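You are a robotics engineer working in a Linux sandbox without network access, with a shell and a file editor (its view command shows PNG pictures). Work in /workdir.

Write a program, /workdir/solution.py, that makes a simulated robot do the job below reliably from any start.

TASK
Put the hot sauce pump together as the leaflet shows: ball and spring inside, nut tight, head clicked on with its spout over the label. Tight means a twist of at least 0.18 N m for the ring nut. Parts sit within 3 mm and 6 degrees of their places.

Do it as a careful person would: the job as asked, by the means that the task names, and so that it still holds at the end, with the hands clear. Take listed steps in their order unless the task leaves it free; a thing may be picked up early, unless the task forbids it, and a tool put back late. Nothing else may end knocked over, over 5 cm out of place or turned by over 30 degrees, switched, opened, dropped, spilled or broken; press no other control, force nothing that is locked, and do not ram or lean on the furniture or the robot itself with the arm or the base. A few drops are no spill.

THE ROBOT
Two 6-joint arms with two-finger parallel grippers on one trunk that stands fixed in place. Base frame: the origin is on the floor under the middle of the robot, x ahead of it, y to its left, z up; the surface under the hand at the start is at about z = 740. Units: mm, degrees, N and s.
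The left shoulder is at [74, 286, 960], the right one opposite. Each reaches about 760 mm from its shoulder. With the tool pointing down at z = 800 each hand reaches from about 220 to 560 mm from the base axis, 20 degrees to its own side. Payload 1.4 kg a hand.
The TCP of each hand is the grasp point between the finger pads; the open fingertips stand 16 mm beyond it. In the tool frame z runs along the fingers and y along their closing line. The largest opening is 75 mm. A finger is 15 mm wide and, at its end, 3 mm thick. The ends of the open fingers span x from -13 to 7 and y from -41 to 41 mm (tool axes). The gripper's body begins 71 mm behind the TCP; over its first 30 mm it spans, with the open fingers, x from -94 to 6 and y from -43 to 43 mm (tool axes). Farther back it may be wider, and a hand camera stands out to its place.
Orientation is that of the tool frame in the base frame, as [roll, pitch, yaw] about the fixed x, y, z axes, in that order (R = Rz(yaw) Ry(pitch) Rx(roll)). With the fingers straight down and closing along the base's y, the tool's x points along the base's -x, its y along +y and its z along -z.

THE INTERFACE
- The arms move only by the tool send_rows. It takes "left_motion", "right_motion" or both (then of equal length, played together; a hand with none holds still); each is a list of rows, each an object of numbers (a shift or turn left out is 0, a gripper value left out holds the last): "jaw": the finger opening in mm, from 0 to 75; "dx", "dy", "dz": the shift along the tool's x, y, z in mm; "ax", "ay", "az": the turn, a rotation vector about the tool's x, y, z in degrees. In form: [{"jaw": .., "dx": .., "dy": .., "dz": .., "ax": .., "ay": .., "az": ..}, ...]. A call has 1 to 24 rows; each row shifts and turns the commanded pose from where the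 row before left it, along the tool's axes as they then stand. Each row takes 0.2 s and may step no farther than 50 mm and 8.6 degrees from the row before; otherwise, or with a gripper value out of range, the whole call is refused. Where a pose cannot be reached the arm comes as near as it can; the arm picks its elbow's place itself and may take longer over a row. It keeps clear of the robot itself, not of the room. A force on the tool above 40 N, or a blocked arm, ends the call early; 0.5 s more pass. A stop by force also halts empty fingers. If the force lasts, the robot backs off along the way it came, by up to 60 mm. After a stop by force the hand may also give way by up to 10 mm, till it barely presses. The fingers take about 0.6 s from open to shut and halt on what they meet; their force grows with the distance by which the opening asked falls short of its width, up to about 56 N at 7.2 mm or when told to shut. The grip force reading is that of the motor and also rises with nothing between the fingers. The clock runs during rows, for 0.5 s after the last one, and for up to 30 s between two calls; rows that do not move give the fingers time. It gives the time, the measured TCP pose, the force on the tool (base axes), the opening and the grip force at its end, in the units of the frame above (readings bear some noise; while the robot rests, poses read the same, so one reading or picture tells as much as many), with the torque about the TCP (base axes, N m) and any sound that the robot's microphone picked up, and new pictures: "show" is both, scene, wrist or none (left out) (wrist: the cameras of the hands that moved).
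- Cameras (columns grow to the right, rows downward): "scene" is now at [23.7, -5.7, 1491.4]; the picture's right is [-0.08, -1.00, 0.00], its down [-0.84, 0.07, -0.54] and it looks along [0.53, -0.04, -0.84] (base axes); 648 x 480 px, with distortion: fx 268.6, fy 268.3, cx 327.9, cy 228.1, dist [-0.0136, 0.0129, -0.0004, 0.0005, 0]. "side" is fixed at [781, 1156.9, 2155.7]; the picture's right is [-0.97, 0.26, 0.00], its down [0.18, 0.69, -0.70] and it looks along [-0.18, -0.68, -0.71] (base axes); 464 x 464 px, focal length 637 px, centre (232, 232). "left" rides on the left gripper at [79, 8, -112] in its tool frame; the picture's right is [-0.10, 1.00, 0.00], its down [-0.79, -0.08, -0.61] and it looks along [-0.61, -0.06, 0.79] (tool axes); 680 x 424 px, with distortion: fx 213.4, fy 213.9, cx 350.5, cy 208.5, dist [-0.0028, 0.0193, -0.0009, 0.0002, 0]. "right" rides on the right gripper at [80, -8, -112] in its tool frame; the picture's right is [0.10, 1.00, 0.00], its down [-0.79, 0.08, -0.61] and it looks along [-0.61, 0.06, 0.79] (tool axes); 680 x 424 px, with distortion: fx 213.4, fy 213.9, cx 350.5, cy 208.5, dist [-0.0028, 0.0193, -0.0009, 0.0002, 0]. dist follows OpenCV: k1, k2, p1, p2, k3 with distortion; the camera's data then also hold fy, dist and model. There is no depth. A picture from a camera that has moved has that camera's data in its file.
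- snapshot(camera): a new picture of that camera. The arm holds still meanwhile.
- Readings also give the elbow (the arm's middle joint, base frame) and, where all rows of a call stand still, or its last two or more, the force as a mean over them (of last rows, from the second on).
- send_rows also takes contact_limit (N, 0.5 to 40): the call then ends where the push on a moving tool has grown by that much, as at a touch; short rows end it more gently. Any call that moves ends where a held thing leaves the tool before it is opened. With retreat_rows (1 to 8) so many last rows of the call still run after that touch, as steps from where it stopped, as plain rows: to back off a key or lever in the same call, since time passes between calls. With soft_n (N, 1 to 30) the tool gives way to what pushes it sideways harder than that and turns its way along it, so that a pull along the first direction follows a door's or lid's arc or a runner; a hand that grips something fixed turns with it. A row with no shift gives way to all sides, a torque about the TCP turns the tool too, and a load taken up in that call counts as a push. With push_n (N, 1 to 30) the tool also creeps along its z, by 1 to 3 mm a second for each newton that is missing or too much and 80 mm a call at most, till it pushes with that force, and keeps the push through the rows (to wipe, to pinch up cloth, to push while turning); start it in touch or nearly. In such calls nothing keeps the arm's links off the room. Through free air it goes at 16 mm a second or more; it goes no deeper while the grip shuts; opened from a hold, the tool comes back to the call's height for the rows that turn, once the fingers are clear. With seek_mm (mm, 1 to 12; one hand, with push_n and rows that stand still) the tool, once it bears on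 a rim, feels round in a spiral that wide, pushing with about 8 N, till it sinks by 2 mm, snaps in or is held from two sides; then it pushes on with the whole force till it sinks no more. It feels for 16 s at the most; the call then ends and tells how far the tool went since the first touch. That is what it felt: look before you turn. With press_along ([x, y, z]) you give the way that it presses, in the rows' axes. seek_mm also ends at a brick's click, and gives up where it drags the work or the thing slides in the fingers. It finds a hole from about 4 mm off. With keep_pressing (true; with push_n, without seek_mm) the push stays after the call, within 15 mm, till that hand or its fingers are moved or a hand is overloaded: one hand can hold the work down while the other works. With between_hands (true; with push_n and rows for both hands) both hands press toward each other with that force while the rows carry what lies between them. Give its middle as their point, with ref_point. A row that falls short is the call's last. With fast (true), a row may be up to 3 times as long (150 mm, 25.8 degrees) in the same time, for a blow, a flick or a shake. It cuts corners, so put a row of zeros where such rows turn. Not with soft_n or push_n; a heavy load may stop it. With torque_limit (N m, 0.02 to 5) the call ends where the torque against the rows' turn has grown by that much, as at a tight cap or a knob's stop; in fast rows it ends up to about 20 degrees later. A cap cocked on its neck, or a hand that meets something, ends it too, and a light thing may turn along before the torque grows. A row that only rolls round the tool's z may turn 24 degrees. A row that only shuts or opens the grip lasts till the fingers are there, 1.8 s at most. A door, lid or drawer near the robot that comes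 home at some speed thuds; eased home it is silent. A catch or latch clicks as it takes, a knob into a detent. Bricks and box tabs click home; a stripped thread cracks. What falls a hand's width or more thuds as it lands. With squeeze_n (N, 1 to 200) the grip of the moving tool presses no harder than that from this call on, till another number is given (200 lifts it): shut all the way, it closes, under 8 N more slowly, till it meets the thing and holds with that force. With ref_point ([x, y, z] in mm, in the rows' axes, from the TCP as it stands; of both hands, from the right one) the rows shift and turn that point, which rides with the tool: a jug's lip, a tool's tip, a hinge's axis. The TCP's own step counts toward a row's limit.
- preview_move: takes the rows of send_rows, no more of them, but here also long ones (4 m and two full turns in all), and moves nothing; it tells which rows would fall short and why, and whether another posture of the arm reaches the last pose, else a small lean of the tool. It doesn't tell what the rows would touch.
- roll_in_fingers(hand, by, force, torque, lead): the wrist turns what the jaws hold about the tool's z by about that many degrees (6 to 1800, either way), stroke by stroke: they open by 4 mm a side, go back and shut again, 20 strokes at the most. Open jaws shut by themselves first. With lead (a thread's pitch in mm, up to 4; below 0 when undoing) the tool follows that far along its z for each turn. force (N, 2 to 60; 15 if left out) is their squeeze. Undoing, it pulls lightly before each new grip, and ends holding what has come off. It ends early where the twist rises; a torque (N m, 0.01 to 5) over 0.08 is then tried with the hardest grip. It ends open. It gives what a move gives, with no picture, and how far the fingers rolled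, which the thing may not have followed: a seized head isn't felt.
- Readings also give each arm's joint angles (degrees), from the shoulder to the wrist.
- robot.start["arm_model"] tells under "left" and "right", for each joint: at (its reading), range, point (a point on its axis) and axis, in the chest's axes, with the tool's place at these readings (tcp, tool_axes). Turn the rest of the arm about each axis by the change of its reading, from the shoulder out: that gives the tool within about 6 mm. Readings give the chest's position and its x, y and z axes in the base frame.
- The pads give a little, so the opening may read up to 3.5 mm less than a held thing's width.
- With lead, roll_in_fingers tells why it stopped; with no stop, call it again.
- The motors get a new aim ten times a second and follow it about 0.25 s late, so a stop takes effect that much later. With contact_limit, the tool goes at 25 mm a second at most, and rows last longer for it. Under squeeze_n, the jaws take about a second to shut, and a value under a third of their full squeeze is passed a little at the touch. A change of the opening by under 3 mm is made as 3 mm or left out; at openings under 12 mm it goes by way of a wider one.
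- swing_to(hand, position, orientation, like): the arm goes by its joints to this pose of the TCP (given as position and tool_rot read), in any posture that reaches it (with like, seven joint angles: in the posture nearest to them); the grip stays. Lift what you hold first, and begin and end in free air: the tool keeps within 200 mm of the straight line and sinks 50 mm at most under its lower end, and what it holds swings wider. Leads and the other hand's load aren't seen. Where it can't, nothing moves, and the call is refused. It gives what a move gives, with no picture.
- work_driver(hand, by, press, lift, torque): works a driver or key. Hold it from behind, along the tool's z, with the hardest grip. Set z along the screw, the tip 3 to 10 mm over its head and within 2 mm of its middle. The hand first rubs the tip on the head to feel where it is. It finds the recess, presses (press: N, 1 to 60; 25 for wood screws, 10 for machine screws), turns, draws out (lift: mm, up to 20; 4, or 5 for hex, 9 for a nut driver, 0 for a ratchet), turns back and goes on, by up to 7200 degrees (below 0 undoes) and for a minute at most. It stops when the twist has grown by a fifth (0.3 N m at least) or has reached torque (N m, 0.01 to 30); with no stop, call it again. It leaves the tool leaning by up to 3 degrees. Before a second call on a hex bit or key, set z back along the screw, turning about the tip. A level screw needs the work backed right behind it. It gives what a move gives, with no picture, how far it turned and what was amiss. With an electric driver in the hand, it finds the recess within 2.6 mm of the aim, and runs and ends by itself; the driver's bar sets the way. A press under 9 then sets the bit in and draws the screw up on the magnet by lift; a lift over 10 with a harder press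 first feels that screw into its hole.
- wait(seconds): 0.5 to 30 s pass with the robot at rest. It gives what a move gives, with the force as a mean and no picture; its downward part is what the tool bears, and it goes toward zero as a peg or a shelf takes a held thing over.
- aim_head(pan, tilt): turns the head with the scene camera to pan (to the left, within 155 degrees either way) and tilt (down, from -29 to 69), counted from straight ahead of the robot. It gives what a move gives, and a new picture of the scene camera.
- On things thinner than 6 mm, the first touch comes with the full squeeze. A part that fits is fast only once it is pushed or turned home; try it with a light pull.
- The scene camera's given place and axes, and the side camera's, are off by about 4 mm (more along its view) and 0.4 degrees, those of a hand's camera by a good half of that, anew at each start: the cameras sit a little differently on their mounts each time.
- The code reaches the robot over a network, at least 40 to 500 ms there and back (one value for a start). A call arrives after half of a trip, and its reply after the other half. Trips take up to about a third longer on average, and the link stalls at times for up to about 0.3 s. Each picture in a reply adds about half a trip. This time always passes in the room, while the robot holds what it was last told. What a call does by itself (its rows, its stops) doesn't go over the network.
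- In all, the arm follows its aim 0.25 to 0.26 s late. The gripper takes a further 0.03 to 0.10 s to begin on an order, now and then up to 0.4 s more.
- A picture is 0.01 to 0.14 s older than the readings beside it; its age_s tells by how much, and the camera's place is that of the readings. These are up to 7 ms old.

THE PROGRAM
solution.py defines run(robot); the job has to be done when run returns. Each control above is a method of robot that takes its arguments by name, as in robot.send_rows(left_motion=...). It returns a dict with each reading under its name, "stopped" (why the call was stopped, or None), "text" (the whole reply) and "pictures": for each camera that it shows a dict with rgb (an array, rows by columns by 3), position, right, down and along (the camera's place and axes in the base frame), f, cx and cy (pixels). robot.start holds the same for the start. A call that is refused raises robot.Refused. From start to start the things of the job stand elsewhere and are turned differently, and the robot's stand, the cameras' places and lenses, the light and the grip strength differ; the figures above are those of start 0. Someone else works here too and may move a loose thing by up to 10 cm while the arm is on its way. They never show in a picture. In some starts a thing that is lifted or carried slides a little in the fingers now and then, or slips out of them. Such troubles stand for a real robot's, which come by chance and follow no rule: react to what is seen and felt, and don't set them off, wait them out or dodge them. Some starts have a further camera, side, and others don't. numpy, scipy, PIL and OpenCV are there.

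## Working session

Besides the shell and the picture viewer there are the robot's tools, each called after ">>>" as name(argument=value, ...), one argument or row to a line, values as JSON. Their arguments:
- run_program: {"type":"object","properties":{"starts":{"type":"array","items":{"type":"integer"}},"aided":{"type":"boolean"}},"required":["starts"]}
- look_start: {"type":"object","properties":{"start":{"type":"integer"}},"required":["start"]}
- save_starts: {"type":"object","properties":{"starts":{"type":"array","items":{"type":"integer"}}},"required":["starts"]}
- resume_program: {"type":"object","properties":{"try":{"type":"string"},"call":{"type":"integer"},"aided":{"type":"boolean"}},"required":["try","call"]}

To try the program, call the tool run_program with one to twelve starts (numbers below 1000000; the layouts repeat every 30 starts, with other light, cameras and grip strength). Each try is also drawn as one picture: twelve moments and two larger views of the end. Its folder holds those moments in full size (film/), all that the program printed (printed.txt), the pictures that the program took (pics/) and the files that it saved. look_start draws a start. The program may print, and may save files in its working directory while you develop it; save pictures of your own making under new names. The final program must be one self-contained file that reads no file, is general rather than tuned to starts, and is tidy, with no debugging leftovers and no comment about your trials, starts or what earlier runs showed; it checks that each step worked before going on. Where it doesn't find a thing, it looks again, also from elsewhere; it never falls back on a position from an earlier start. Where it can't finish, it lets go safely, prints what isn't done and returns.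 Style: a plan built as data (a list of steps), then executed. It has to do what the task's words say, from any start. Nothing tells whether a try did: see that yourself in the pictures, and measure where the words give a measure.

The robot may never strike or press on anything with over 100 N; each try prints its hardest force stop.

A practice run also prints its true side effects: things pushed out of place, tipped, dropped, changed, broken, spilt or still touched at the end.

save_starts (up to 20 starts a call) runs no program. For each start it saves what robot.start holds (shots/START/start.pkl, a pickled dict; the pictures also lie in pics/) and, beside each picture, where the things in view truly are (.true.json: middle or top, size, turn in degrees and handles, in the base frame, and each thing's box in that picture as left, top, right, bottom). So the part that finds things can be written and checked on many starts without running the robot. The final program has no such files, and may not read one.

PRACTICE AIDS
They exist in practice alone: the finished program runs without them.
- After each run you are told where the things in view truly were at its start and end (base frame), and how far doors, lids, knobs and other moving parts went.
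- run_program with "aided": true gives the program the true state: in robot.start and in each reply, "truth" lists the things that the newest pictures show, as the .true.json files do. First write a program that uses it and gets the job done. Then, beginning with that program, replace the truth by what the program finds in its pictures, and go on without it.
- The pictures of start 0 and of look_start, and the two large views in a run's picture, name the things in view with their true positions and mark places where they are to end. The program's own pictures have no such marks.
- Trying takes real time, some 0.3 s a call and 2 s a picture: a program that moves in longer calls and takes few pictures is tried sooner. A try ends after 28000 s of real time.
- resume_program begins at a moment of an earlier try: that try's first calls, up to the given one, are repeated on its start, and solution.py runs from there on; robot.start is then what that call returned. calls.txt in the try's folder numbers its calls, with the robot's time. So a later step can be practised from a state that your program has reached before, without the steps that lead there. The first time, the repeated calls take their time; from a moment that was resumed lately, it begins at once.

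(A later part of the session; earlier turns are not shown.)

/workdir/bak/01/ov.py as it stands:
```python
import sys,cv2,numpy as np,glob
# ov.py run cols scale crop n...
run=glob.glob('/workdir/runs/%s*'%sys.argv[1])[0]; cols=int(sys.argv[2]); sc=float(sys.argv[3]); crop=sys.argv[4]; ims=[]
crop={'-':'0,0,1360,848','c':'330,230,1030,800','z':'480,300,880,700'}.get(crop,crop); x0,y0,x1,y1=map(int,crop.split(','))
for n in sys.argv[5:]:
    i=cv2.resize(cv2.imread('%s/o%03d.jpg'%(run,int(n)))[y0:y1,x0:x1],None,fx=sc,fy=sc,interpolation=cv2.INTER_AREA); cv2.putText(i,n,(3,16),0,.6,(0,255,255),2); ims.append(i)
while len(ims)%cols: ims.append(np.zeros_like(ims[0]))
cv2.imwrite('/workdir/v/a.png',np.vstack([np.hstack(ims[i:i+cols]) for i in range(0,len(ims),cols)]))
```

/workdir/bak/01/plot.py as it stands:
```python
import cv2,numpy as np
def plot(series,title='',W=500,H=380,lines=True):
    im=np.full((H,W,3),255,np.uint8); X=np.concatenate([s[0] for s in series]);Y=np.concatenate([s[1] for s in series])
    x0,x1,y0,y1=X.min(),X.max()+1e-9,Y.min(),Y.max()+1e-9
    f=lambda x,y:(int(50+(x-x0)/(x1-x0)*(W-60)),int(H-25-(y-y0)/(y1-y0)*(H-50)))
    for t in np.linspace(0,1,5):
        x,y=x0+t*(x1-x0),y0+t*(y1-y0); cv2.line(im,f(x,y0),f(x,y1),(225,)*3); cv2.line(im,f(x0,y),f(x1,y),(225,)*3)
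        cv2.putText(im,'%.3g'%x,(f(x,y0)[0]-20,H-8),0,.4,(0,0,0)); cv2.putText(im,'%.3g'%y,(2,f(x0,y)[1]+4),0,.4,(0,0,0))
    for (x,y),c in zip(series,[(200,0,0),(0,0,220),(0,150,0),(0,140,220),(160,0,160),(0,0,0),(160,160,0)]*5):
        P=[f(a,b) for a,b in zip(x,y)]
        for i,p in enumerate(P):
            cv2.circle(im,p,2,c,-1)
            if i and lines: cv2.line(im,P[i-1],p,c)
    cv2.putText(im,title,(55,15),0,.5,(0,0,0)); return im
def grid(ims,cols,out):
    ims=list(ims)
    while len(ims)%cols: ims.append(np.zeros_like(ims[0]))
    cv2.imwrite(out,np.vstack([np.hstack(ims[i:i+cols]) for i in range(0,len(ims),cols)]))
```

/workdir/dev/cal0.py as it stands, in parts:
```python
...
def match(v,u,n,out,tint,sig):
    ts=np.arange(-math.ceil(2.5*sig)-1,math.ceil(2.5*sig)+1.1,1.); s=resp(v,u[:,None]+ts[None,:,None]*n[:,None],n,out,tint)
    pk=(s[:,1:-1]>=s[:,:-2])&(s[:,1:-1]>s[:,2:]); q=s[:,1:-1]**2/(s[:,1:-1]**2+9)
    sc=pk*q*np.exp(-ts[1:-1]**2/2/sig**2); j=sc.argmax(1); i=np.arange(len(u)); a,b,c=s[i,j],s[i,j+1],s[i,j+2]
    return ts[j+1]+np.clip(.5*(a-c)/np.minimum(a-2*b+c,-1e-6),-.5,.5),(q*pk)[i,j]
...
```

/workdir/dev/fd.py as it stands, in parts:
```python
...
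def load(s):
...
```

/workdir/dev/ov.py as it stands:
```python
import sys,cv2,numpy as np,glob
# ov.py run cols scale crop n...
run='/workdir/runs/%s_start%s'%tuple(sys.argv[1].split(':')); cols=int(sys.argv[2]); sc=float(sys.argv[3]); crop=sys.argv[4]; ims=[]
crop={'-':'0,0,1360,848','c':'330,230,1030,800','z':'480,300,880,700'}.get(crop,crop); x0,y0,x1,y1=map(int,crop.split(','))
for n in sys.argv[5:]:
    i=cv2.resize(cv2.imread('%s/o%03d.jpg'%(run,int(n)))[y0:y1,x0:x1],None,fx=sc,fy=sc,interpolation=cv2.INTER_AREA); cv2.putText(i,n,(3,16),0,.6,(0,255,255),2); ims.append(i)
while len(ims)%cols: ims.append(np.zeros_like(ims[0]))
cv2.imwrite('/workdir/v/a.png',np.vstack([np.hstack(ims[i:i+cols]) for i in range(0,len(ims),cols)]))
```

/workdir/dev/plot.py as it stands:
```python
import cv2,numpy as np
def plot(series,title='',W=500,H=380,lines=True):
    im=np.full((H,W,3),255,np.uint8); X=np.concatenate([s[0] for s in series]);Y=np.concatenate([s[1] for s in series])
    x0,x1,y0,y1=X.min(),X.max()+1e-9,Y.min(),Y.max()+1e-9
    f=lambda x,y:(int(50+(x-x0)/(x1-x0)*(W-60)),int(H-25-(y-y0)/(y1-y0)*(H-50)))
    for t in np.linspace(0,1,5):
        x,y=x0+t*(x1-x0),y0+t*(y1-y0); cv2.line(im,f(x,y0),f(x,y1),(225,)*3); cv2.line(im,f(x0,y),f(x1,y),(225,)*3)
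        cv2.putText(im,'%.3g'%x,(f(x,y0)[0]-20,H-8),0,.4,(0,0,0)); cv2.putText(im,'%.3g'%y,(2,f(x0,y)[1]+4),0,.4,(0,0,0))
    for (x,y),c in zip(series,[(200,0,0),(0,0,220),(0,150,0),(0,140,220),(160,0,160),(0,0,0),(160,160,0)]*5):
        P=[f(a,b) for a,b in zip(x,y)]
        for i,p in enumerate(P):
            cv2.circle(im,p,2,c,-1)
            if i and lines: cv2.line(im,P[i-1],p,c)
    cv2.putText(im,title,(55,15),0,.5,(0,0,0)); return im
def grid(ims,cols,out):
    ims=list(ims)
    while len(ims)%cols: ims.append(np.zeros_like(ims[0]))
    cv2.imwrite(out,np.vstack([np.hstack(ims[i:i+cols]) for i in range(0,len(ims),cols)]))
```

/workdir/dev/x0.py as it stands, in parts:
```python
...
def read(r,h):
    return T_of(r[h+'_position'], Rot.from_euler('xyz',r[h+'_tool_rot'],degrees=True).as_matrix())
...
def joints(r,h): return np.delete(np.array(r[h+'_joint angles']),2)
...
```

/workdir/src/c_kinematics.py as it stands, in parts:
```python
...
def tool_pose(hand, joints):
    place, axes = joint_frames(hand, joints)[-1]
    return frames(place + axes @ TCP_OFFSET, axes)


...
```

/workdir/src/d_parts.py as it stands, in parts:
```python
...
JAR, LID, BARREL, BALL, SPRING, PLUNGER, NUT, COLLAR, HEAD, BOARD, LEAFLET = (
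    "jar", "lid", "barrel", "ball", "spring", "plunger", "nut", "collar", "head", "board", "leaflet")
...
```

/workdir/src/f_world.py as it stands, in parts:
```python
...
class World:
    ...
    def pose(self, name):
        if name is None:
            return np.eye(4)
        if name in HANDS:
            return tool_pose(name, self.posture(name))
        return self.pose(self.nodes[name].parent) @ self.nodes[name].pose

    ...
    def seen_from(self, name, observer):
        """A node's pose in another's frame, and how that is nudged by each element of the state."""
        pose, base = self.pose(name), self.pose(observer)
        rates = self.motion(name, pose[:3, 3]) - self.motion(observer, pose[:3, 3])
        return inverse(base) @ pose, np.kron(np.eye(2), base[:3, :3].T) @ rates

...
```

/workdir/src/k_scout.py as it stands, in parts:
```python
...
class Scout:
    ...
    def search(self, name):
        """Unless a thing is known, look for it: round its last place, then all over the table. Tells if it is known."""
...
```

```bash
cd /workdir && grep -n -A42 "===== put the lid" runs/046_start157/out.txt | cut -c1-200; echo; for d in runs/0[234]*; do grep -A200 "===== put the lid" $d/out.txt 2>/dev/null | sed '/===== put the barrel/q' | grep -E "brought 106|confirm lid|TRUTH lid" | sed -E 's/\[[0-9]+ [0-9]+s\]//; s/([0-9]\.[0-9][0-9])[0-9]+/\1/g; s/ +/ /g; s/\| jar.*//; s/TRUTH lid \[[^]]*\]//' | paste -sd' ' | sed "s/^/$(basename $d) /" | cut -c1-260; done | grep brought
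```

```text
144:===== put the lid on the jar
145-  [113 353s] relay lid left 44.06739593912526 [400. 330.] 44.0
146-    pic 57 l lid 0.65
147-    pic 58 l lid 0.60
148-    pic 59 l lid 0.60
149-    pic 60 l lid 0.56
150-  [121 378s] pick miss [ 0.32 -2.38 -1.91]
151-    pic 61 l lid 0.57
152-  [122 382s] pick miss [ 1.58 -1.92 -0.53]
153-  [124 385s] grip 40.5 52.5
154-    pic 62 l lid 0.64
155-   after pick lid [693, 199] z[755, 792] yaw97.0 tilt2
156-    pic 63 l lid 0.68 head 0.74 collar 0.52
157-    pic 64 l lid 0.65 head 0.74 collar 0.54
158-    pic 65 l lid 0.63 head 0.70 collar 0.57
159-  [130 404s] set down [ 0.63  0.64  1.02 -0.1  -0.16 -0.08]
160-    pic 66 l lid 0.63 head 0.73 collar 0.59
161-   after set_down lid [400, 332] z[740, 770] yaw120.0 tilt0
162-  [133 410s] fit lid left 16.934346392599267 0.0
163-    pic 67 l lid 0.67 head 0.61 collar 0.71
164-    pic 68 l lid 0.63 collar 0.79
165-    pic 69 l lid 0.64 head 0.79 collar 0.78
166-  [139 428s] pick miss [-1.84  0.59 -1.98]
167-    pic 70 l lid 0.63 head 0.78 collar 0.80
168-  [140 432s] pick miss [-0.85  0.84 -0.77]
169-   STOPPED send_rows stopped in row 1 (left hand): the force on the tool passed its limit at 40 N (the readings are from after the stop); the commanded pose is now the measured one
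170-  [142 434s] grip 41.9 3.7
171-    pic 71 l lid 0.64 head 0.79 collar 0.76
172-   after pick lid [398, 331] z[768, 800] yaw120.0 tilt1
173-    pic 72 l lid 0.45 jar 0.64
174-    pic 73 l lid 0.39 board 0.56
175-  [147 451s] brought 138 [-1.68 -1.21  0.17  0.24 -0.22 -0.59]
176-    pic 74 l lid 0.32 board 0.55
177-  [148 456s] brought 118 [-0.7  -0.22 -1.96  0.37  0.11 -0.14]
178-    pic 75 l lid 0.26 board 0.56
179-  [149 460s] brought 106 [-0.53 -0.72  4.44 -0.21 -0.26 -0.24]
180-    pic 76 l lid 0.36 board 0.56
181-  [152 466s] confirm lid True 0.35847209769868993 [-0.53 -0.72 -0.    0.    0.    0.  ]
182-  TRUTH lid [309, -16] z[845, 884] yaw2.0 tilt4 | jar [313, -16] z[740, 853] yaw-177.0 tilt0 cpu 7
183-CKPT 2 call 152
184-===== put the barrel into the lid
185-  [152 466s] fit barrel right 17.104866614341596 20.0
186-      shifted barrel 0.00->0.73 [ 4.53  6.19 10.89 -0.61 -0.06 -0.26]

026_start31  brought 106 [ 1.4 2.03 1.53 0.36 -0.01 1.02]  confirm lid True 0.73 [ 0.6 1.26 2. -0.28 0.47 -0.46]   z[845, 875] yaw78.0 tilt0 
026_start32  brought 106 [-0.2 -2.05 8.35 -0.03 1.01 -0.2 ]  brought 106 [-0.41 -2.66 3.76 -0.43 -0.19 -0.69]  confirm lid True 0.65 [-0.64 -1.53 2.09 0.3 0.68 -0.18]   z[845, 875] yaw-145.0 tilt0 
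026_start33  brought 106 [ 0.19 0.16 2.17 -0.06 0.15 -0.29]  confirm lid True 0.69 [ 0.06 0.17 3.28 -0.13 0.38 -0.24]   z[845, 875] yaw107.0 tilt0 
026_start37  brought 106 [-0.82 1.08 1.28 0.2 0.04 -0.09]  confirm lid True 0.55 [-0.86 0.94 1.88 0.46 -0.05 -0.18]   z[845, 875] yaw3.0 tilt0 
026_start40  brought 106 [-0.15 0.32 2.82 -0.1 -0.4 -0.17]  confirm lid True 0.47 [ 0.4 0.34 2.96 0.22 -0.45 0. ]   z[845, 875] yaw-168.0 tilt0 
026_start42  brought 106 [-0.5 2.07 0.25 0.42 -0.07 -0.13]  confirm lid True 0.70 [-0.5 1.31 0.58 0.51 0.53 -0.52]   z[845, 875] yaw81.0 tilt0 
027_start39  brought 106 [10.42 60.58 29.77 13.75 -4.95 0.16]   z[734, 870] yaw-102.0 tilt40 
027_start41  brought 106 [ 1. 0.96 2.59 0.03 -0.11 0.08]  confirm lid True 0.75 [ 0.41 1.34 2.97 0.17 0.18 -0.04]   z[845, 875] yaw-161.0 tilt0 
027_start46  brought 106 [ 1.35 1.06 0.37 0.05 -0.06 0.05]  confirm lid True 0.72 [1.12 1.01 0.86 0.01 0.28 0.08]   z[845, 875] yaw-131.0 tilt0 
027_start62  brought 106 [-0.75 -2.25 1.5 -0.4 0.07 0.15]  confirm lid True 0.68 [-0.83 -1.75 1.94 0.08 0.71 0.44]   z[845, 875] yaw32.0 tilt0 
027_start67  brought 106 [ 1.72 -1.03 5.06 -0.4 -0.61 0.43]  confirm lid True 0.51 [ 0.59 -0.89 5.21 -2.39 1.12 -0.49]  brought 106 [ 0.62 2.2 4.05 -0.12 0.22 0.89]  confirm lid True 0.63 [ 0.68 0.84 4.35 -0.34 1. 0.35]   z[845, 875] yaw5.0 tilt0 
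029_start38  brought 106 [-0.88 -0.29 5.43 -0.29 0.12 -0.19]  brought 106 [-1.07 -1.5 3.32 -0.39 0.14 -0.09]  confirm lid True 0.68 [-0.83 -0.81 3.16 0.39 0.5 -0.07]   z[845, 875] yaw-92.0 tilt0 
029_start44  brought 106 [-0.8 0.79 3. 0.02 -0.2 -0.1 ]  confirm lid True 0.72 [-0.74 1.84 1.97 0.5 0.69 -0.75]   z[845, 875] yaw-93.0 tilt0 
029_start50  brought 106 [ 0.32 -1.19 3.07 -0.36 -0.19 -0.05]  confirm lid True 0.73 [-0.5 0.28 2.84 0.38 0.37 -0.06]   z[845, 875] yaw-137.0 tilt0 
029_start54  brought 106 [ 0.26 -0.34 2.42 -0.05 -0.15 -0.14]  confirm lid True 0.63 [ 0.08 0.44 2.56 0. 0.37 -0.21]   z[845, 875] yaw162.0 tilt0 
029_start69  brought 106 [-1.06 -0.74 11.71 -0.67 -0.27 -0.03]  brought 106 [-1.07 -0.97 11.04 -0.81 1.33 -0.88]  brought 106 [ 2.19 -0.36 4.62 0.01 -0.63 -0.4 ]  confirm lid True 0.52 [ 1.07 0.18 4.11 0.58 -0.28 -0.02]   z[845, 875] yaw79.0 tilt0 
029_start89  brought 106 [-0.43 0.91 2.15 0.17 -0.26 -0.26]  confirm lid True 0.62 [-0.6 1.19 1.62 0.07 0.72 -0.65]   z[845, 875] yaw6.0 tilt0 
031_start77  brought 106 [-0.67 -0.08 2.02 -0.09 -0.13 0.18]  confirm lid True 0.47 [-0.86 0.95 1.07 0.38 0.51 -0.11]   z[845, 875] yaw177.0 tilt0 
031_start79  brought 106 [-0.56 0.44 3.96 -0.95 0.01 -0.4 ]  confirm lid True 0.61 [-0.64 0.87 3.4 0.22 0.26 -0.38]   z[845, 875] yaw86.0 tilt0 
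031_start81  brought 106 [ 0.11 0.08 1.13 -0.01 -0.02 0.1 ]  confirm lid True 0.69 [-0.2 0.55 1.83 0.19 0.45 -0.11]   z[845, 875] yaw179.0 tilt0 
031_start82  brought 106 [-0.08 0.58 2.76 0.98 -0.64 0.78]  confirm lid True 0.59 [0.01 1.16 2.43 0.57 0.01 0.58]   z[845, 875] yaw-172.0 tilt0 
031_start83  brought 106 [ 0.48 -0.69 1.75 -0.05 -0.03 0.01]  confirm lid True 0.55 [ 0.57 -0.22 2.31 0.38 -0.07 -0.18]   z[845, 875] yaw-112.0 tilt0 
031_start86  brought 106 [ 0.44 1.14 1.63 0.22 -0.28 -0.44]  confirm lid True 0.70 [ 0.66 0.5 1.57 -0.47 0.02 0.05]   z[845, 875] yaw-108.0 tilt0 
038_start77  brought 106 [-0.15 0.52 3.34 0.34 -0.17 0.36]  confirm lid True 0.70 [-2.19 -0.44 1.37 -0.22 0.74 0.49]   z[739, 795] yaw-121.0 tilt10 
040_start106  brought 106 [ 0.05 0.32 1.45 -0.04 -0.06 -0.25]  confirm lid True 0.72 [-0.12 0.37 2.1 -0.13 0.28 -0.29]   z[845, 875] yaw-127.0 tilt0 
040_start109  brought 106 [ 0.32 0.91 3.12 0.02 -0.06 -0.02]  confirm lid True 0.64 [-0.25 1.35 1.97 0.22 0.14 -0. ]   z[845, 875] yaw86.0 tilt0 
040_start110  brought 106 [ 0.78 -1.17 1.15 -0.43 -0.26 -0.25]  confirm lid True 0.67 [ 0.98 -0.9 2.7 -0.17 0.27 0.12]   z[845, 875] yaw-136.0 tilt0 
040_start111  brought 106 [-0.77 -0.49 1.67 -0.14 -0.12 -0.07]  confirm lid True 0.56 [-1.09 -0.17 2.02 0.14 0.43 -0.05]   z[845, 875] yaw-12.0 tilt0 
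040_start117  brought 106 [ 0.9 -1.2 2.02 0.01 -0.19 0.68]  confirm lid True 0.60 [ 0.84 -1.1 2.3 -0.31 0.46 -0.05]   z[845, 875] yaw-130.0 tilt0 
040_start118  brought 106 [ 0.17 -0.07 1.54 0.02 0.05 0. ]  confirm lid True 0.56 [-0.72 0.15 2.26 0.42 0.75 -0.64]   z[845, 875] yaw85.0 tilt0 
043_start112  brought 106 [ 1.36 0.54 6.56 -0.36 -0.23 0.14]  brought 106 [-0.62 -0.15 2. -0.19 0.06 0.28]  confirm lid True 0.55 [-0.94 0.43 2.18 0.49 0.41 0.23]   z[845, 875] yaw-173.0 tilt0 
043_start113  brought 106 [-1.08 0.17 0.69 0.13 0.15 -0.13]  confirm lid True 0.63 [ 0.33 1.32 1.56 0.27 -0.03 -0.07]   z[845, 875] yaw-112.0 tilt0 
043_start114  brought 106 [-0.36 0.7 1. 0.07 0.01 0.15]  confirm lid True 0.58 [-0.47 1.22 1.89 0.07 0.05 0.29]   z[845, 875] yaw165.0 tilt0 
043_start115  brought 106 [ 0.46 0.56 1.63 -0.13 -0.35 0.06]  confirm lid True 0.60 [ 0.18 0.98 1.7 0.57 -0.98 -0.09]   z[840, 876] yaw101.0 tilt2 
043_start136  brought 106 [ 0.46 0.07 1.31 -0.07 -0. 0.02]  confirm lid True 0.67 [ 0.11 0.25 1.48 -0.02 0.43 0.14]   z[845, 875] yaw-127.0 tilt0 
043_start147  brought 106 [-0.27 -0.48 1.21 -0.15 0.08 0.07]  confirm lid True 0.59 [-0.2 -0.37 2.2 -0.29 0.45 -0.16]   z[845, 875] yaw-131.0 tilt0 
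044_start125  brought 106 [-0.35 -0.86 4.49 -0.54 0. 0. ]  confirm lid True 0.65 [-0.4 -0.38 3.99 -0.22 0.71 -0.08]   z[845, 875] yaw-116.0 tilt0 
044_start126  brought 106 [ 0.42 0.34 3.09 -0.03 -0.08 0.18]  confirm lid True 0.58 [ 0.1 1.14 3.19 1.03 -0.17 0.25]   z[845, 875] yaw90.0 tilt0 
044_start133  brought 106 [-0.46 1.06 1.19 0.36 0.28 -0.08]  confirm lid True 0.71 [-1.2 0.89 2.85 0.12 0.44 -0.52]   z[845, 875] yaw101.0 tilt0 
044_start135  brought 106 [ 0.52 -0.13 1.57 -0.09 0.14 -0.02]  confirm lid True 0.69 [-1.03 1.15 2.35 0.21 0.55 -0.14]   z[845, 875] yaw-125.0 tilt0 
044_start138  brought 106 [-0.78 -2.57 7.83 -0.86 0.05 0.81]  brought 106 [-0.64 0.1 3.86 -0.16 0.14 0.17]  confirm lid True 0.63 [-0.87 1.11 2.05 0.42 0.43 -0.37]   z[845, 875] yaw90.0 tilt0 
044_start145  brought 106 [ 1.85 0.82 7.72 -0.02 -0.66 0.08]  brought 106 [-1.5 0.29 3.25 -0.17 0.12 -0.28]  confirm lid True 0.71 [-1.54 -0.03 3.57 -0.31 0.61 -0.44]   z[845, 875] yaw-82.0 tilt0 
046_start150  brought 106 [ 0.35 -6.18 11.08 -1.51 -0.55 -0.33]  brought 106 [ 0.01 -0.55 3.13 -0.26 0.09 0.04]  confirm lid True 0.65 [-0.46 -0.16 2.7 -0.12 0.28 -0.53]   z[845, 875] yaw-117.0 tilt0 
046_start151  brought 106 [-1.14 -3.68 8.46 -1.05 0.58 -0.26]  brought 106 [ 0.09 0.54 1.64 0.09 -0.22 -0.18]  confirm lid True 0.62 [-0.36 0.25 2. -0.03 0.39 -0.11]   z[845, 875] yaw78.0 tilt0 
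046_start152  brought 106 [-1.14 0.36 0.61 -0.21 0.2 -0.27]  confirm lid True 0.67 [-1.22 0.37 1.11 -0.05 0.76 0.08]   z[845, 875] yaw32.0 tilt0 
046_start157  brought 106 [-0.53 -0.72 4.44 -0.21 -0.26 -0.24]  confirm lid True 0.35 [-0.53 -0.72 -0. 0. 0. 0. ]   z[845, 884] yaw2.0 tilt4 
046_start160  brought 106 [ 0.33 -5.67 2.94 -0.24 0. -1.8 ]  confirm lid True 0.41 [ 1.27 -4.26 1.72 0.3 -0.65 -1.24]   z[845, 875] yaw-170.0 tilt0 
046_start179  brought 106 [ 2.56 -1.47 0.88 -0.51 -0.52 0.01]  confirm lid True 0.58 [ 1.34 -1.14 1.62 -0.15 0.87 -0.4 ]   z[845, 875] yaw8.0 tilt0 
```

```bash
cd /workdir && python dev/ov.py 046:157 3 0.42 - 70 71 72 73 75 76; sed -n 138,146p runs/046_start157/calls.txt | cut -c1-300; python - <<'E'
import pickle,sys
sys.argv=['x']
exec(open('/workdir/dev/base.py').read())
for n in range(69,77):
    h,rep,w=pickle.load(open('/workdir/runs/046_start157/w%03d.pkl'%n,'rb')); print(n,rep[h+'_wrist_force'],rep[h+'_width'],rep[h+'_grip_force'],rep[h+'_position'],w.pose(h)[:3,3],tool_pose(h,w.joints[h])[:3,3])
E
grep -l "STOPPED send_rows stopped.*force" runs/0[234]*/out.txt; grep -B3 -A3 "STOPPED send_rows stopped.*force" runs/0[34]*/out.txt | cut -c1-190 | head -80
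```

```text
138 422.9 s send_rows
139 427.5 s send_rows
140 431.6 s send_rows
141 432.7 s send_rows
142 433.7 s send_rows
143 437.5 s send_rows
144 443.4 s send_rows
145 444.2 s swing_to
146 446.8 s send_rows
69 [-0.2, 0.0, -0.1] 68.3 0.0 [397.2, 331.5, 769.2] [398.4  329.71 769.75] [397.81 331.22 768.95]
70 [-0.6, -1.3, -0.5] 68.3 0.1 [398.0, 331.6, 770.0] [399.49 330.3  770.86] [398.83 331.84 770.34]
71 [-1.1, 0.0, -0.7] 41.9 3.6 [395.6, 331.8, 800.1] [396.4  329.86 800.45] [395.73 331.53 800.17]
72 [-0.7, 1.3, -0.8] 41.9 3.5 [368.7, 49.9, 903.2] [367.47  49.58 904.45] [368.72  49.51 902.8 ]
73 [-1.8, 1.6, -1.2] 41.9 3.8 [309.4, -17.1, 909.4] [307.23 -16.26 909.97] [309.54 -17.51 909.12]
74 [-0.1, 1.1, -1.9] 41.9 3.4 [309.5, -17.0, 887.5] [307.3  -16.   888.48] [309.72 -17.12 887.3 ]
75 [0.1, -0.5, 0.0] 42.1 6.1 [309.7, -17.1, 882.1] [307.33 -16.69 883.69] [309.77 -17.64 882.26]
76 [-0.3, 0.3, -0.5] 68.3 0.0 [310.6, -15.6, 917.2] [308.21 -15.36 918.71] [310.64 -16.35 917.41]
runs/024_start0/out.txt
runs/025_start2/out.txt
runs/027_start39/out.txt
runs/031_start77/out.txt
runs/040_start117/out.txt
runs/046_start157/out.txt
runs/031_start77/out.txt-  [331 1215s] pressed 16 [-0.3, 1.1, 16.8] 
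runs/031_start77/out.txt-  [332 1217s] pressed 21 [-1.4, 1.3, 21.1] 
runs/031_start77/out.txt-   SOUND ['heard: snap']
runs/031_start77/out.txt:   STOPPED send_rows stopped in row 3 (left hand): the force on the tool passed its limit at 40 N (the readings are from after the stop); the commanded pose is now t
runs/031_start77/out.txt-  !! TROUBLE the left arm stopped: stopped in row 3 (left hand): the force on the tool passed its limit at 40 N (the readings are from after the stop); the commanded
runs/031_start77/out.txt-  [334 1219s] pressed 25 [-1.9, 2.5, -1.1]  snap
runs/031_start77/out.txt-    pic 167 l lid 0.75 head 0.76
--
runs/040_start117/out.txt-  [667 2468s] pressed 21 [-1.4, -0.5, 21.2] 
runs/040_start117/out.txt-  [668 2470s] pressed 25 [-0.1, -0.7, 24.1] 
runs/040_start117/out.txt-  [669 2471s] pressed 29 [0.2, -0.7, 26.1] 
runs/040_start117/out.txt:   STOPPED send_rows stopped in row 4 (right hand): the force on the tool passed its limit at 40 N (the readings are from after the stop); the commanded pose is now
runs/040_start117/out.txt-  !! TROUBLE the right arm stopped: stopped in row 4 (right hand): the force on the tool passed its limit at 40 N (the readings are from after the stop); the comman
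runs/040_start117/out.txt-  [671 2473s] pressed 33 [0.5, -0.3, 0.1] 
runs/040_start117/out.txt-  [672 2476s] pressed 37 [0.1, -0.5, 25.0] 
runs/040_start117/out.txt-  [673 2478s] pressed 44 [-0.6, 0.0, 29.0] 
runs/040_start117/out.txt-  [674 2480s] pressed 52 [0.1, 0.5, 36.4] 
runs/040_start117/out.txt:   STOPPED send_rows stopped in row 3 (right hand): the force on the tool passed its limit at 43 N (the readings are from after the stop); the commanded pose is now
runs/040_start117/out.txt-  !! TROUBLE the right arm stopped: stopped in row 3 (right hand): the force on the tool passed its limit at 43 N (the readings are from after the stop); the comman
runs/040_start117/out.txt-  [676 2482s] pressed 60 [-0.4, -0.8, 0.7] 
runs/040_start117/out.txt-    pic 364 r lid 0.49 board 0.53 head 0.12
--
runs/040_start117/out.txt-  [714 2588s] pressed 29 [-1.9, -0.8, 26.6] 
runs/040_start117/out.txt-  [715 2589s] pressed 33 [1.1, 1.1, 31.1] 
runs/040_start117/out.txt-  [716 2591s] pressed 37 [-1.3, -0.3, 31.7] 
runs/040_start117/out.txt:   STOPPED send_rows stopped in row 3 (right hand): the force on the tool passed its limit at 40 N (the readings are from after the stop); the commanded pose is now
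runs/040_start117/out.txt-  !! TROUBLE the right arm stopped: stopped in row 3 (right hand): the force on the tool passed its limit at 40 N (the readings are from after the stop); the comman
runs/040_start117/out.txt-  [718 2593s] pressed 44 [1.5, 1.0, 2.3] 
runs/040_start117/out.txt:   STOPPED send_rows stopped in row 5 (right hand): the force on the tool passed its limit at 43 N (the readings are from after the stop); the commanded pose is now
runs/040_start117/out.txt-  !! TROUBLE the right arm stopped: stopped in row 5 (right hand): the force on the tool passed its limit at 43 N (the readings are from after the stop); the comman
runs/040_start117/out.txt-  [720 2596s] pressed 52 [-2.5, -2.4, 0.1] 
runs/040_start117/out.txt:   STOPPED send_rows stopped in row 6 (right hand): the force on the tool passed its limit at 43 N (the readings are from after the stop); the commanded pose is now
runs/040_start117/out.txt-  !! TROUBLE the right arm stopped: stopped in row 6 (right hand): the force on the tool passed its limit at 43 N (the readings are from after the stop); the comman
runs/040_start117/out.txt-  [722 2598s] pressed 60 [0.2, -0.6, 0.2] 
runs/040_start117/out.txt-    pic 381 r lid 0.52 board 0.52 head 0.09
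--
runs/040_start117/out.txt-  [799 2807s] pressed 29 [-0.4, 0.7, 27.2] 
runs/040_start117/out.txt-  [800 2809s] pressed 33 [0.0, 0.1, 29.0] 
runs/040_start117/out.txt-  [801 2811s] pressed 37 [-2.7, -1.4, 31.7] 
runs/040_start117/out.txt:   STOPPED send_rows stopped in row 5 (right hand): the force on the tool passed its limit at 40 N (the readings are from after the stop); the commanded pose is now
runs/040_start117/out.txt-  !! TROUBLE the right arm stopped: stopped in row 5 (right hand): the force on the tool passed its limit at 40 N (the readings are from after the stop); the comman
runs/040_start117/out.txt-  [803 2813s] pressed 44 [1.1, -0.6, -0.5] 
runs/040_start117/out.txt-   STOPPED send_rows stopped in row 6 (right hand): the arm was blocked; the commanded pose is now the measured one
runs/040_start117/out.txt-  !! TROUBLE the right arm stopped: stopped in row 6 (right hand): the arm was blocked; the commanded pose is now the measured one @ play < ease < press_home < inst
runs/040_start117/out.txt-  [805 2816s] pressed 52 [-1.3, -1.0, -0.8] 
runs/040_start117/out.txt:   STOPPED send_rows stopped in row 6 (right hand): the force on the tool passed its limit at 44 N (the readings are from after the stop); the commanded pose is now
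runs/040_start117/out.txt-  !! TROUBLE the right arm stopped: stopped in row 6 (right hand): the force on the tool passed its limit at 44 N (the readings are from after the stop); the comman
runs/040_start117/out.txt-  [807 2818s] pressed 60 [-1.7, -0.6, -1.0] 
runs/040_start117/out.txt-    pic 412 r lid 0.51 board 0.51 head 0.15
--
runs/040_start117/out.txt-   STOPPED send_rows stopped in row 5 (right hand): the arm was blocked; the commanded pose is now the measured one
runs/040_start117/out.txt-  !! TROUBLE the right arm stopped: stopped in row 5 (right hand): the arm was blocked; the commanded pose is now the measured one @ play < ease < press_home < inst
runs/040_start117/out.txt-  [850 2936s] pressed 44 [-1.2, -1.1, 0.2] 
runs/040_start117/out.txt:   STOPPED send_rows stopped in row 5 (right hand): the force on the tool passed its limit at 44 N (the readings are from after the stop); the commanded pose is now
runs/040_start117/out.txt-  !! TROUBLE the right arm stopped: stopped in row 5 (right hand): the force on the tool passed its limit at 44 N (the readings are from after the stop); the comman
runs/040_start117/out.txt-  [852 2938s] pressed 52 [1.0, 0.8, 2.5] 
runs/040_start117/out.txt:   STOPPED send_rows stopped in row 5 (right hand): the force on the tool passed its limit at 46 N (the readings are from after the stop); the commanded pose is now
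runs/040_start117/out.txt-  !! TROUBLE the right arm stopped: stopped in row 5 (right hand): the force on the tool passed its limit at 46 N (the readings are from after the stop); the comman
runs/040_start117/out.txt-  [854 2940s] pressed 60 [-0.6, -0.2, 0.2] 
runs/040_start117/out.txt-    pic 430 r lid 0.53 board 0.53 head 0.00
--
runs/040_start117/out.txt-  [892 3045s] pressed 29 [-0.2, -0.5, 26.5] 
runs/040_start117/out.txt-  [893 3046s] pressed 33 [-1.0, 0.4, 29.3] 
runs/040_start117/out.txt-  [894 3048s] pressed 37 [0.4, 1.0, 32.5] 
runs/040_start117/out.txt:   STOPPED send_rows stopped in row 4 (right hand): the force on the tool passed its limit at 40 N (the readings are from after the stop); the commanded pose is now
runs/040_start117/out.txt-  !! TROUBLE the right arm stopped: stopped in row 4 (right hand): the force on the tool passed its limit at 40 N (the readings are from after the stop); the comman
runs/040_start117/out.txt-  [896 3050s] pressed 44 [-0.2, -0.5, -1.1] 
runs/040_start117/out.txt-  [897 3054s] pressed 52 [3.2, 4.2, 24.4] 
--
runs/046_start157/out.txt-  [139 428s] pick miss [-1.84  0.59 -1.98]
runs/046_start157/out.txt-    pic 70 l lid 0.63 head 0.78 collar 0.80
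runs/046_start157/out.txt-  [140 432s] pick miss [-0.85  0.84 -0.77]
runs/046_start157/out.txt:   STOPPED send_rows stopped in row 1 (left hand): the force on the tool passed its limit at 40 N (the readings are from after the stop); the commanded pose is now 
runs/046_start157/out.txt-  [142 434s] grip 41.9 3.7
runs/046_start157/out.txt-    pic 71 l lid 0.64 head 0.79 collar 0.76
runs/046_start157/out.txt-   after pick lid [398, 331] z[768, 800] yaw120.0 tilt1
```

View /workdir/v/a.png

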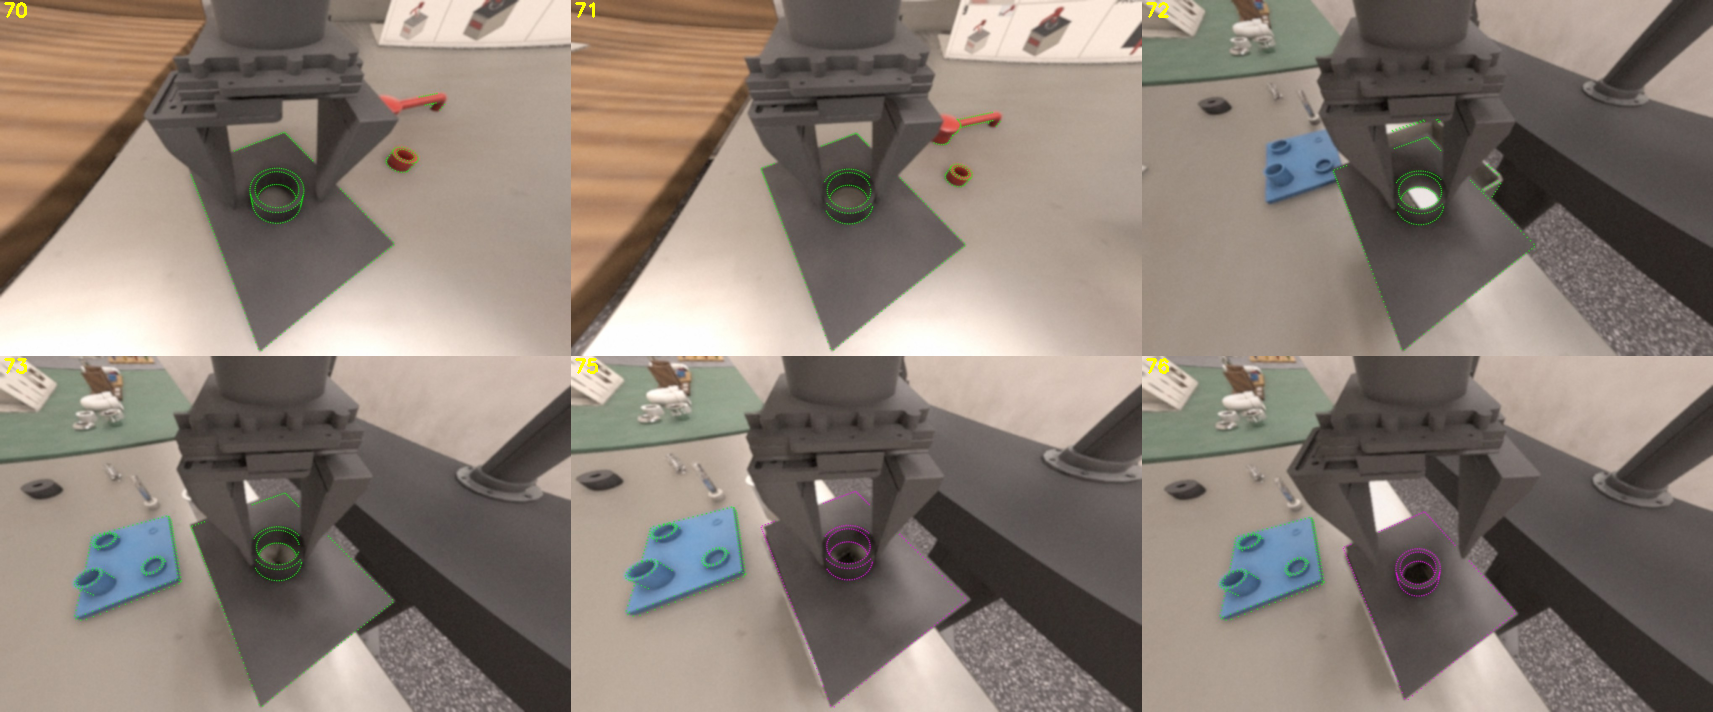

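```bash
cd /workdir && cat > dev/lu.py <<'E'
exec(open('/workdir/dev/base.py').read())
import re
for d in sorted(glob.glob('/workdir/runs/0[34]*')):
    try: L=open(d+'/out.txt').read().split('===== put the lid')[1].split('=====')[0].splitlines()
    except Exception: continue
    pic=None; jars=[]; out=[]
    for l in L:
        m=re.match(r'\s+pic (\d+) (\w) (.*)',l)
        if m:
            pic=int(m[1]); j=re.search(r'jar (\S+)',m[3])
            if j: jars.append(j[1])
        if 'after pick lid' in l: jars=[]
        if 'brought 106' in l:
            try: h,rep,w=pickle.load(open('%s/w%03d.pkl'%(d,pic),'rb'))
            except Exception: continue
            p,R=w.seen_from(JAR,LID); sd=np.sqrt(np.diag(R@w.cov@R.T))
            out.append('sd %s jar %s z %s'%(sd[[0,1,5]].round(1),jars,l.split('[')[-1].split()[2])); jars=[]
    if out: print(d[-12:],' || '.join(out))
E
OMP_NUM_THREADS=1 python dev/lu.py
```

```text
/031_start77 sd [1.5 1.4 0.3] jar ['0.68', '0.68', '0.77'] z 2.02
/031_start79 sd [1.4 1.4 0.3] jar ['0.60', '0.74', '0.81', '0.89', '0.78', '0.79', '0.82'] z 3.96
/031_start81 sd [1.5 1.5 0.3] jar ['0.72', '0.72'] z 1.13
/031_start82 sd [1.6 1.3 0.3] jar ['0.76', '0.79', '0.93', '0.94', '0.92', '0.94', '0.67'] z 2.76
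/031_start83 sd [1.5 1.3 0.3] jar ['0.62', '0.76', '0.91'] z 1.75
/031_start86 sd [1.5 1.4 0.3] jar ['0.71'] z 1.63
/038_start77 sd [1.7 1.4 0.3] jar ['0.69', '0.86', '0.58', '0.57', '0.91'] z 3.34
040_start106 sd [1.5 1.3 0.3] jar ['0.68'] z 1.45
040_start109 sd [1.4 1.5 0.3] jar ['0.66', '0.66', '0.76', '0.75', '0.75', '0.86'] z 3.12
040_start110 sd [2.9 2.  0.6] jar ['0.66'] z 1.15
040_start111 sd [1.4 1.4 0.3] jar ['0.56', '0.93', '0.67'] z 1.67
040_start117 sd [1.8 1.4 0.3] jar ['0.79', '0.89', '0.84'] z 2.02
040_start118 sd [1.4 1.5 0.3] jar ['0.67', '0.73'] z 1.54
043_start112 sd [1.7 1.4 0.3] jar ['0.78', '0.73', '0.92', '0.93'] z 6.56 || sd [1.6 1.3 0.3] jar ['0.70', '0.73', '0.82', '0.91', '0.91', '0.59'] z 2.
043_start113 sd [1.5 1.3 0.3] jar ['0.67', '0.80', '0.78', '0.86'] z 0.69
043_start114 sd [1.3 1.6 0.3] jar ['0.59'] z 1.
043_start115 sd [1.4 1.4 0.3] jar ['0.00', '0.71', '0.92', '0.87'] z 1.63
043_start136 sd [1.6 1.5 0.3] jar ['0.71'] z 1.31
043_start147 sd [1.8 1.3 0.3] jar ['0.78', '0.93', '0.94'] z 1.21
044_start125 sd [1.6 1.4 0.3] jar ['0.65', '0.96', '0.78', '0.81'] z 4.49
044_start126 sd [1.4 1.5 0.3] jar ['0.85', '0.68', '0.85'] z 3.09
044_start133 sd [1.4 1.8 0.3] jar ['0.75', '0.79', '0.88', '0.84', '0.83'] z 1.19
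044_start135 sd [1.5 1.3 0.3] jar ['0.70', '0.90'] z 1.57
044_start138 sd [1.4 1.6 0.3] jar ['0.63', '0.80', '0.69', '0.75', '0.75', '0.76'] z 7.83 || sd [1.3 1.5 0.3] jar ['0.61', '0.59', '0.78', '0.67', '0.82', '0.72', '0.53'] z 3.86
044_start145 sd [1.4 1.4 0.3] jar ['0.73'] z 7.72 || sd [1.4 1.4 0.3] jar ['0.73'] z 3.25
046_start150 sd [1.8 1.5 0.3] jar ['0.49', '0.78', '0.74', '0.63'] z 11.08 || sd [2.1 1.6 0.4] jar ['0.73', '0.51', '0.75'] z 3.13
046_start151 sd [1.5 1.4 0.4] jar ['0.75', '0.56'] z 8.46 || sd [1.4 1.3 0.3] jar ['0.89', '0.72'] z 1.64
046_start152 sd [1.3 1.3 0.3] jar ['0.73', '0.87', '0.78'] z 0.61
046_start157 sd [1.9 1.7 0.4] jar ['0.64'] z 4.44
046_start160 sd [1.6 1.3 0.3] jar ['0.88', '0.85', '0.92', '0.91', '0.90', '0.91', '0.66'] z 2.94
046_start179 sd [2.6 2.4 0.6] jar ['0.54'] z 0.88
```

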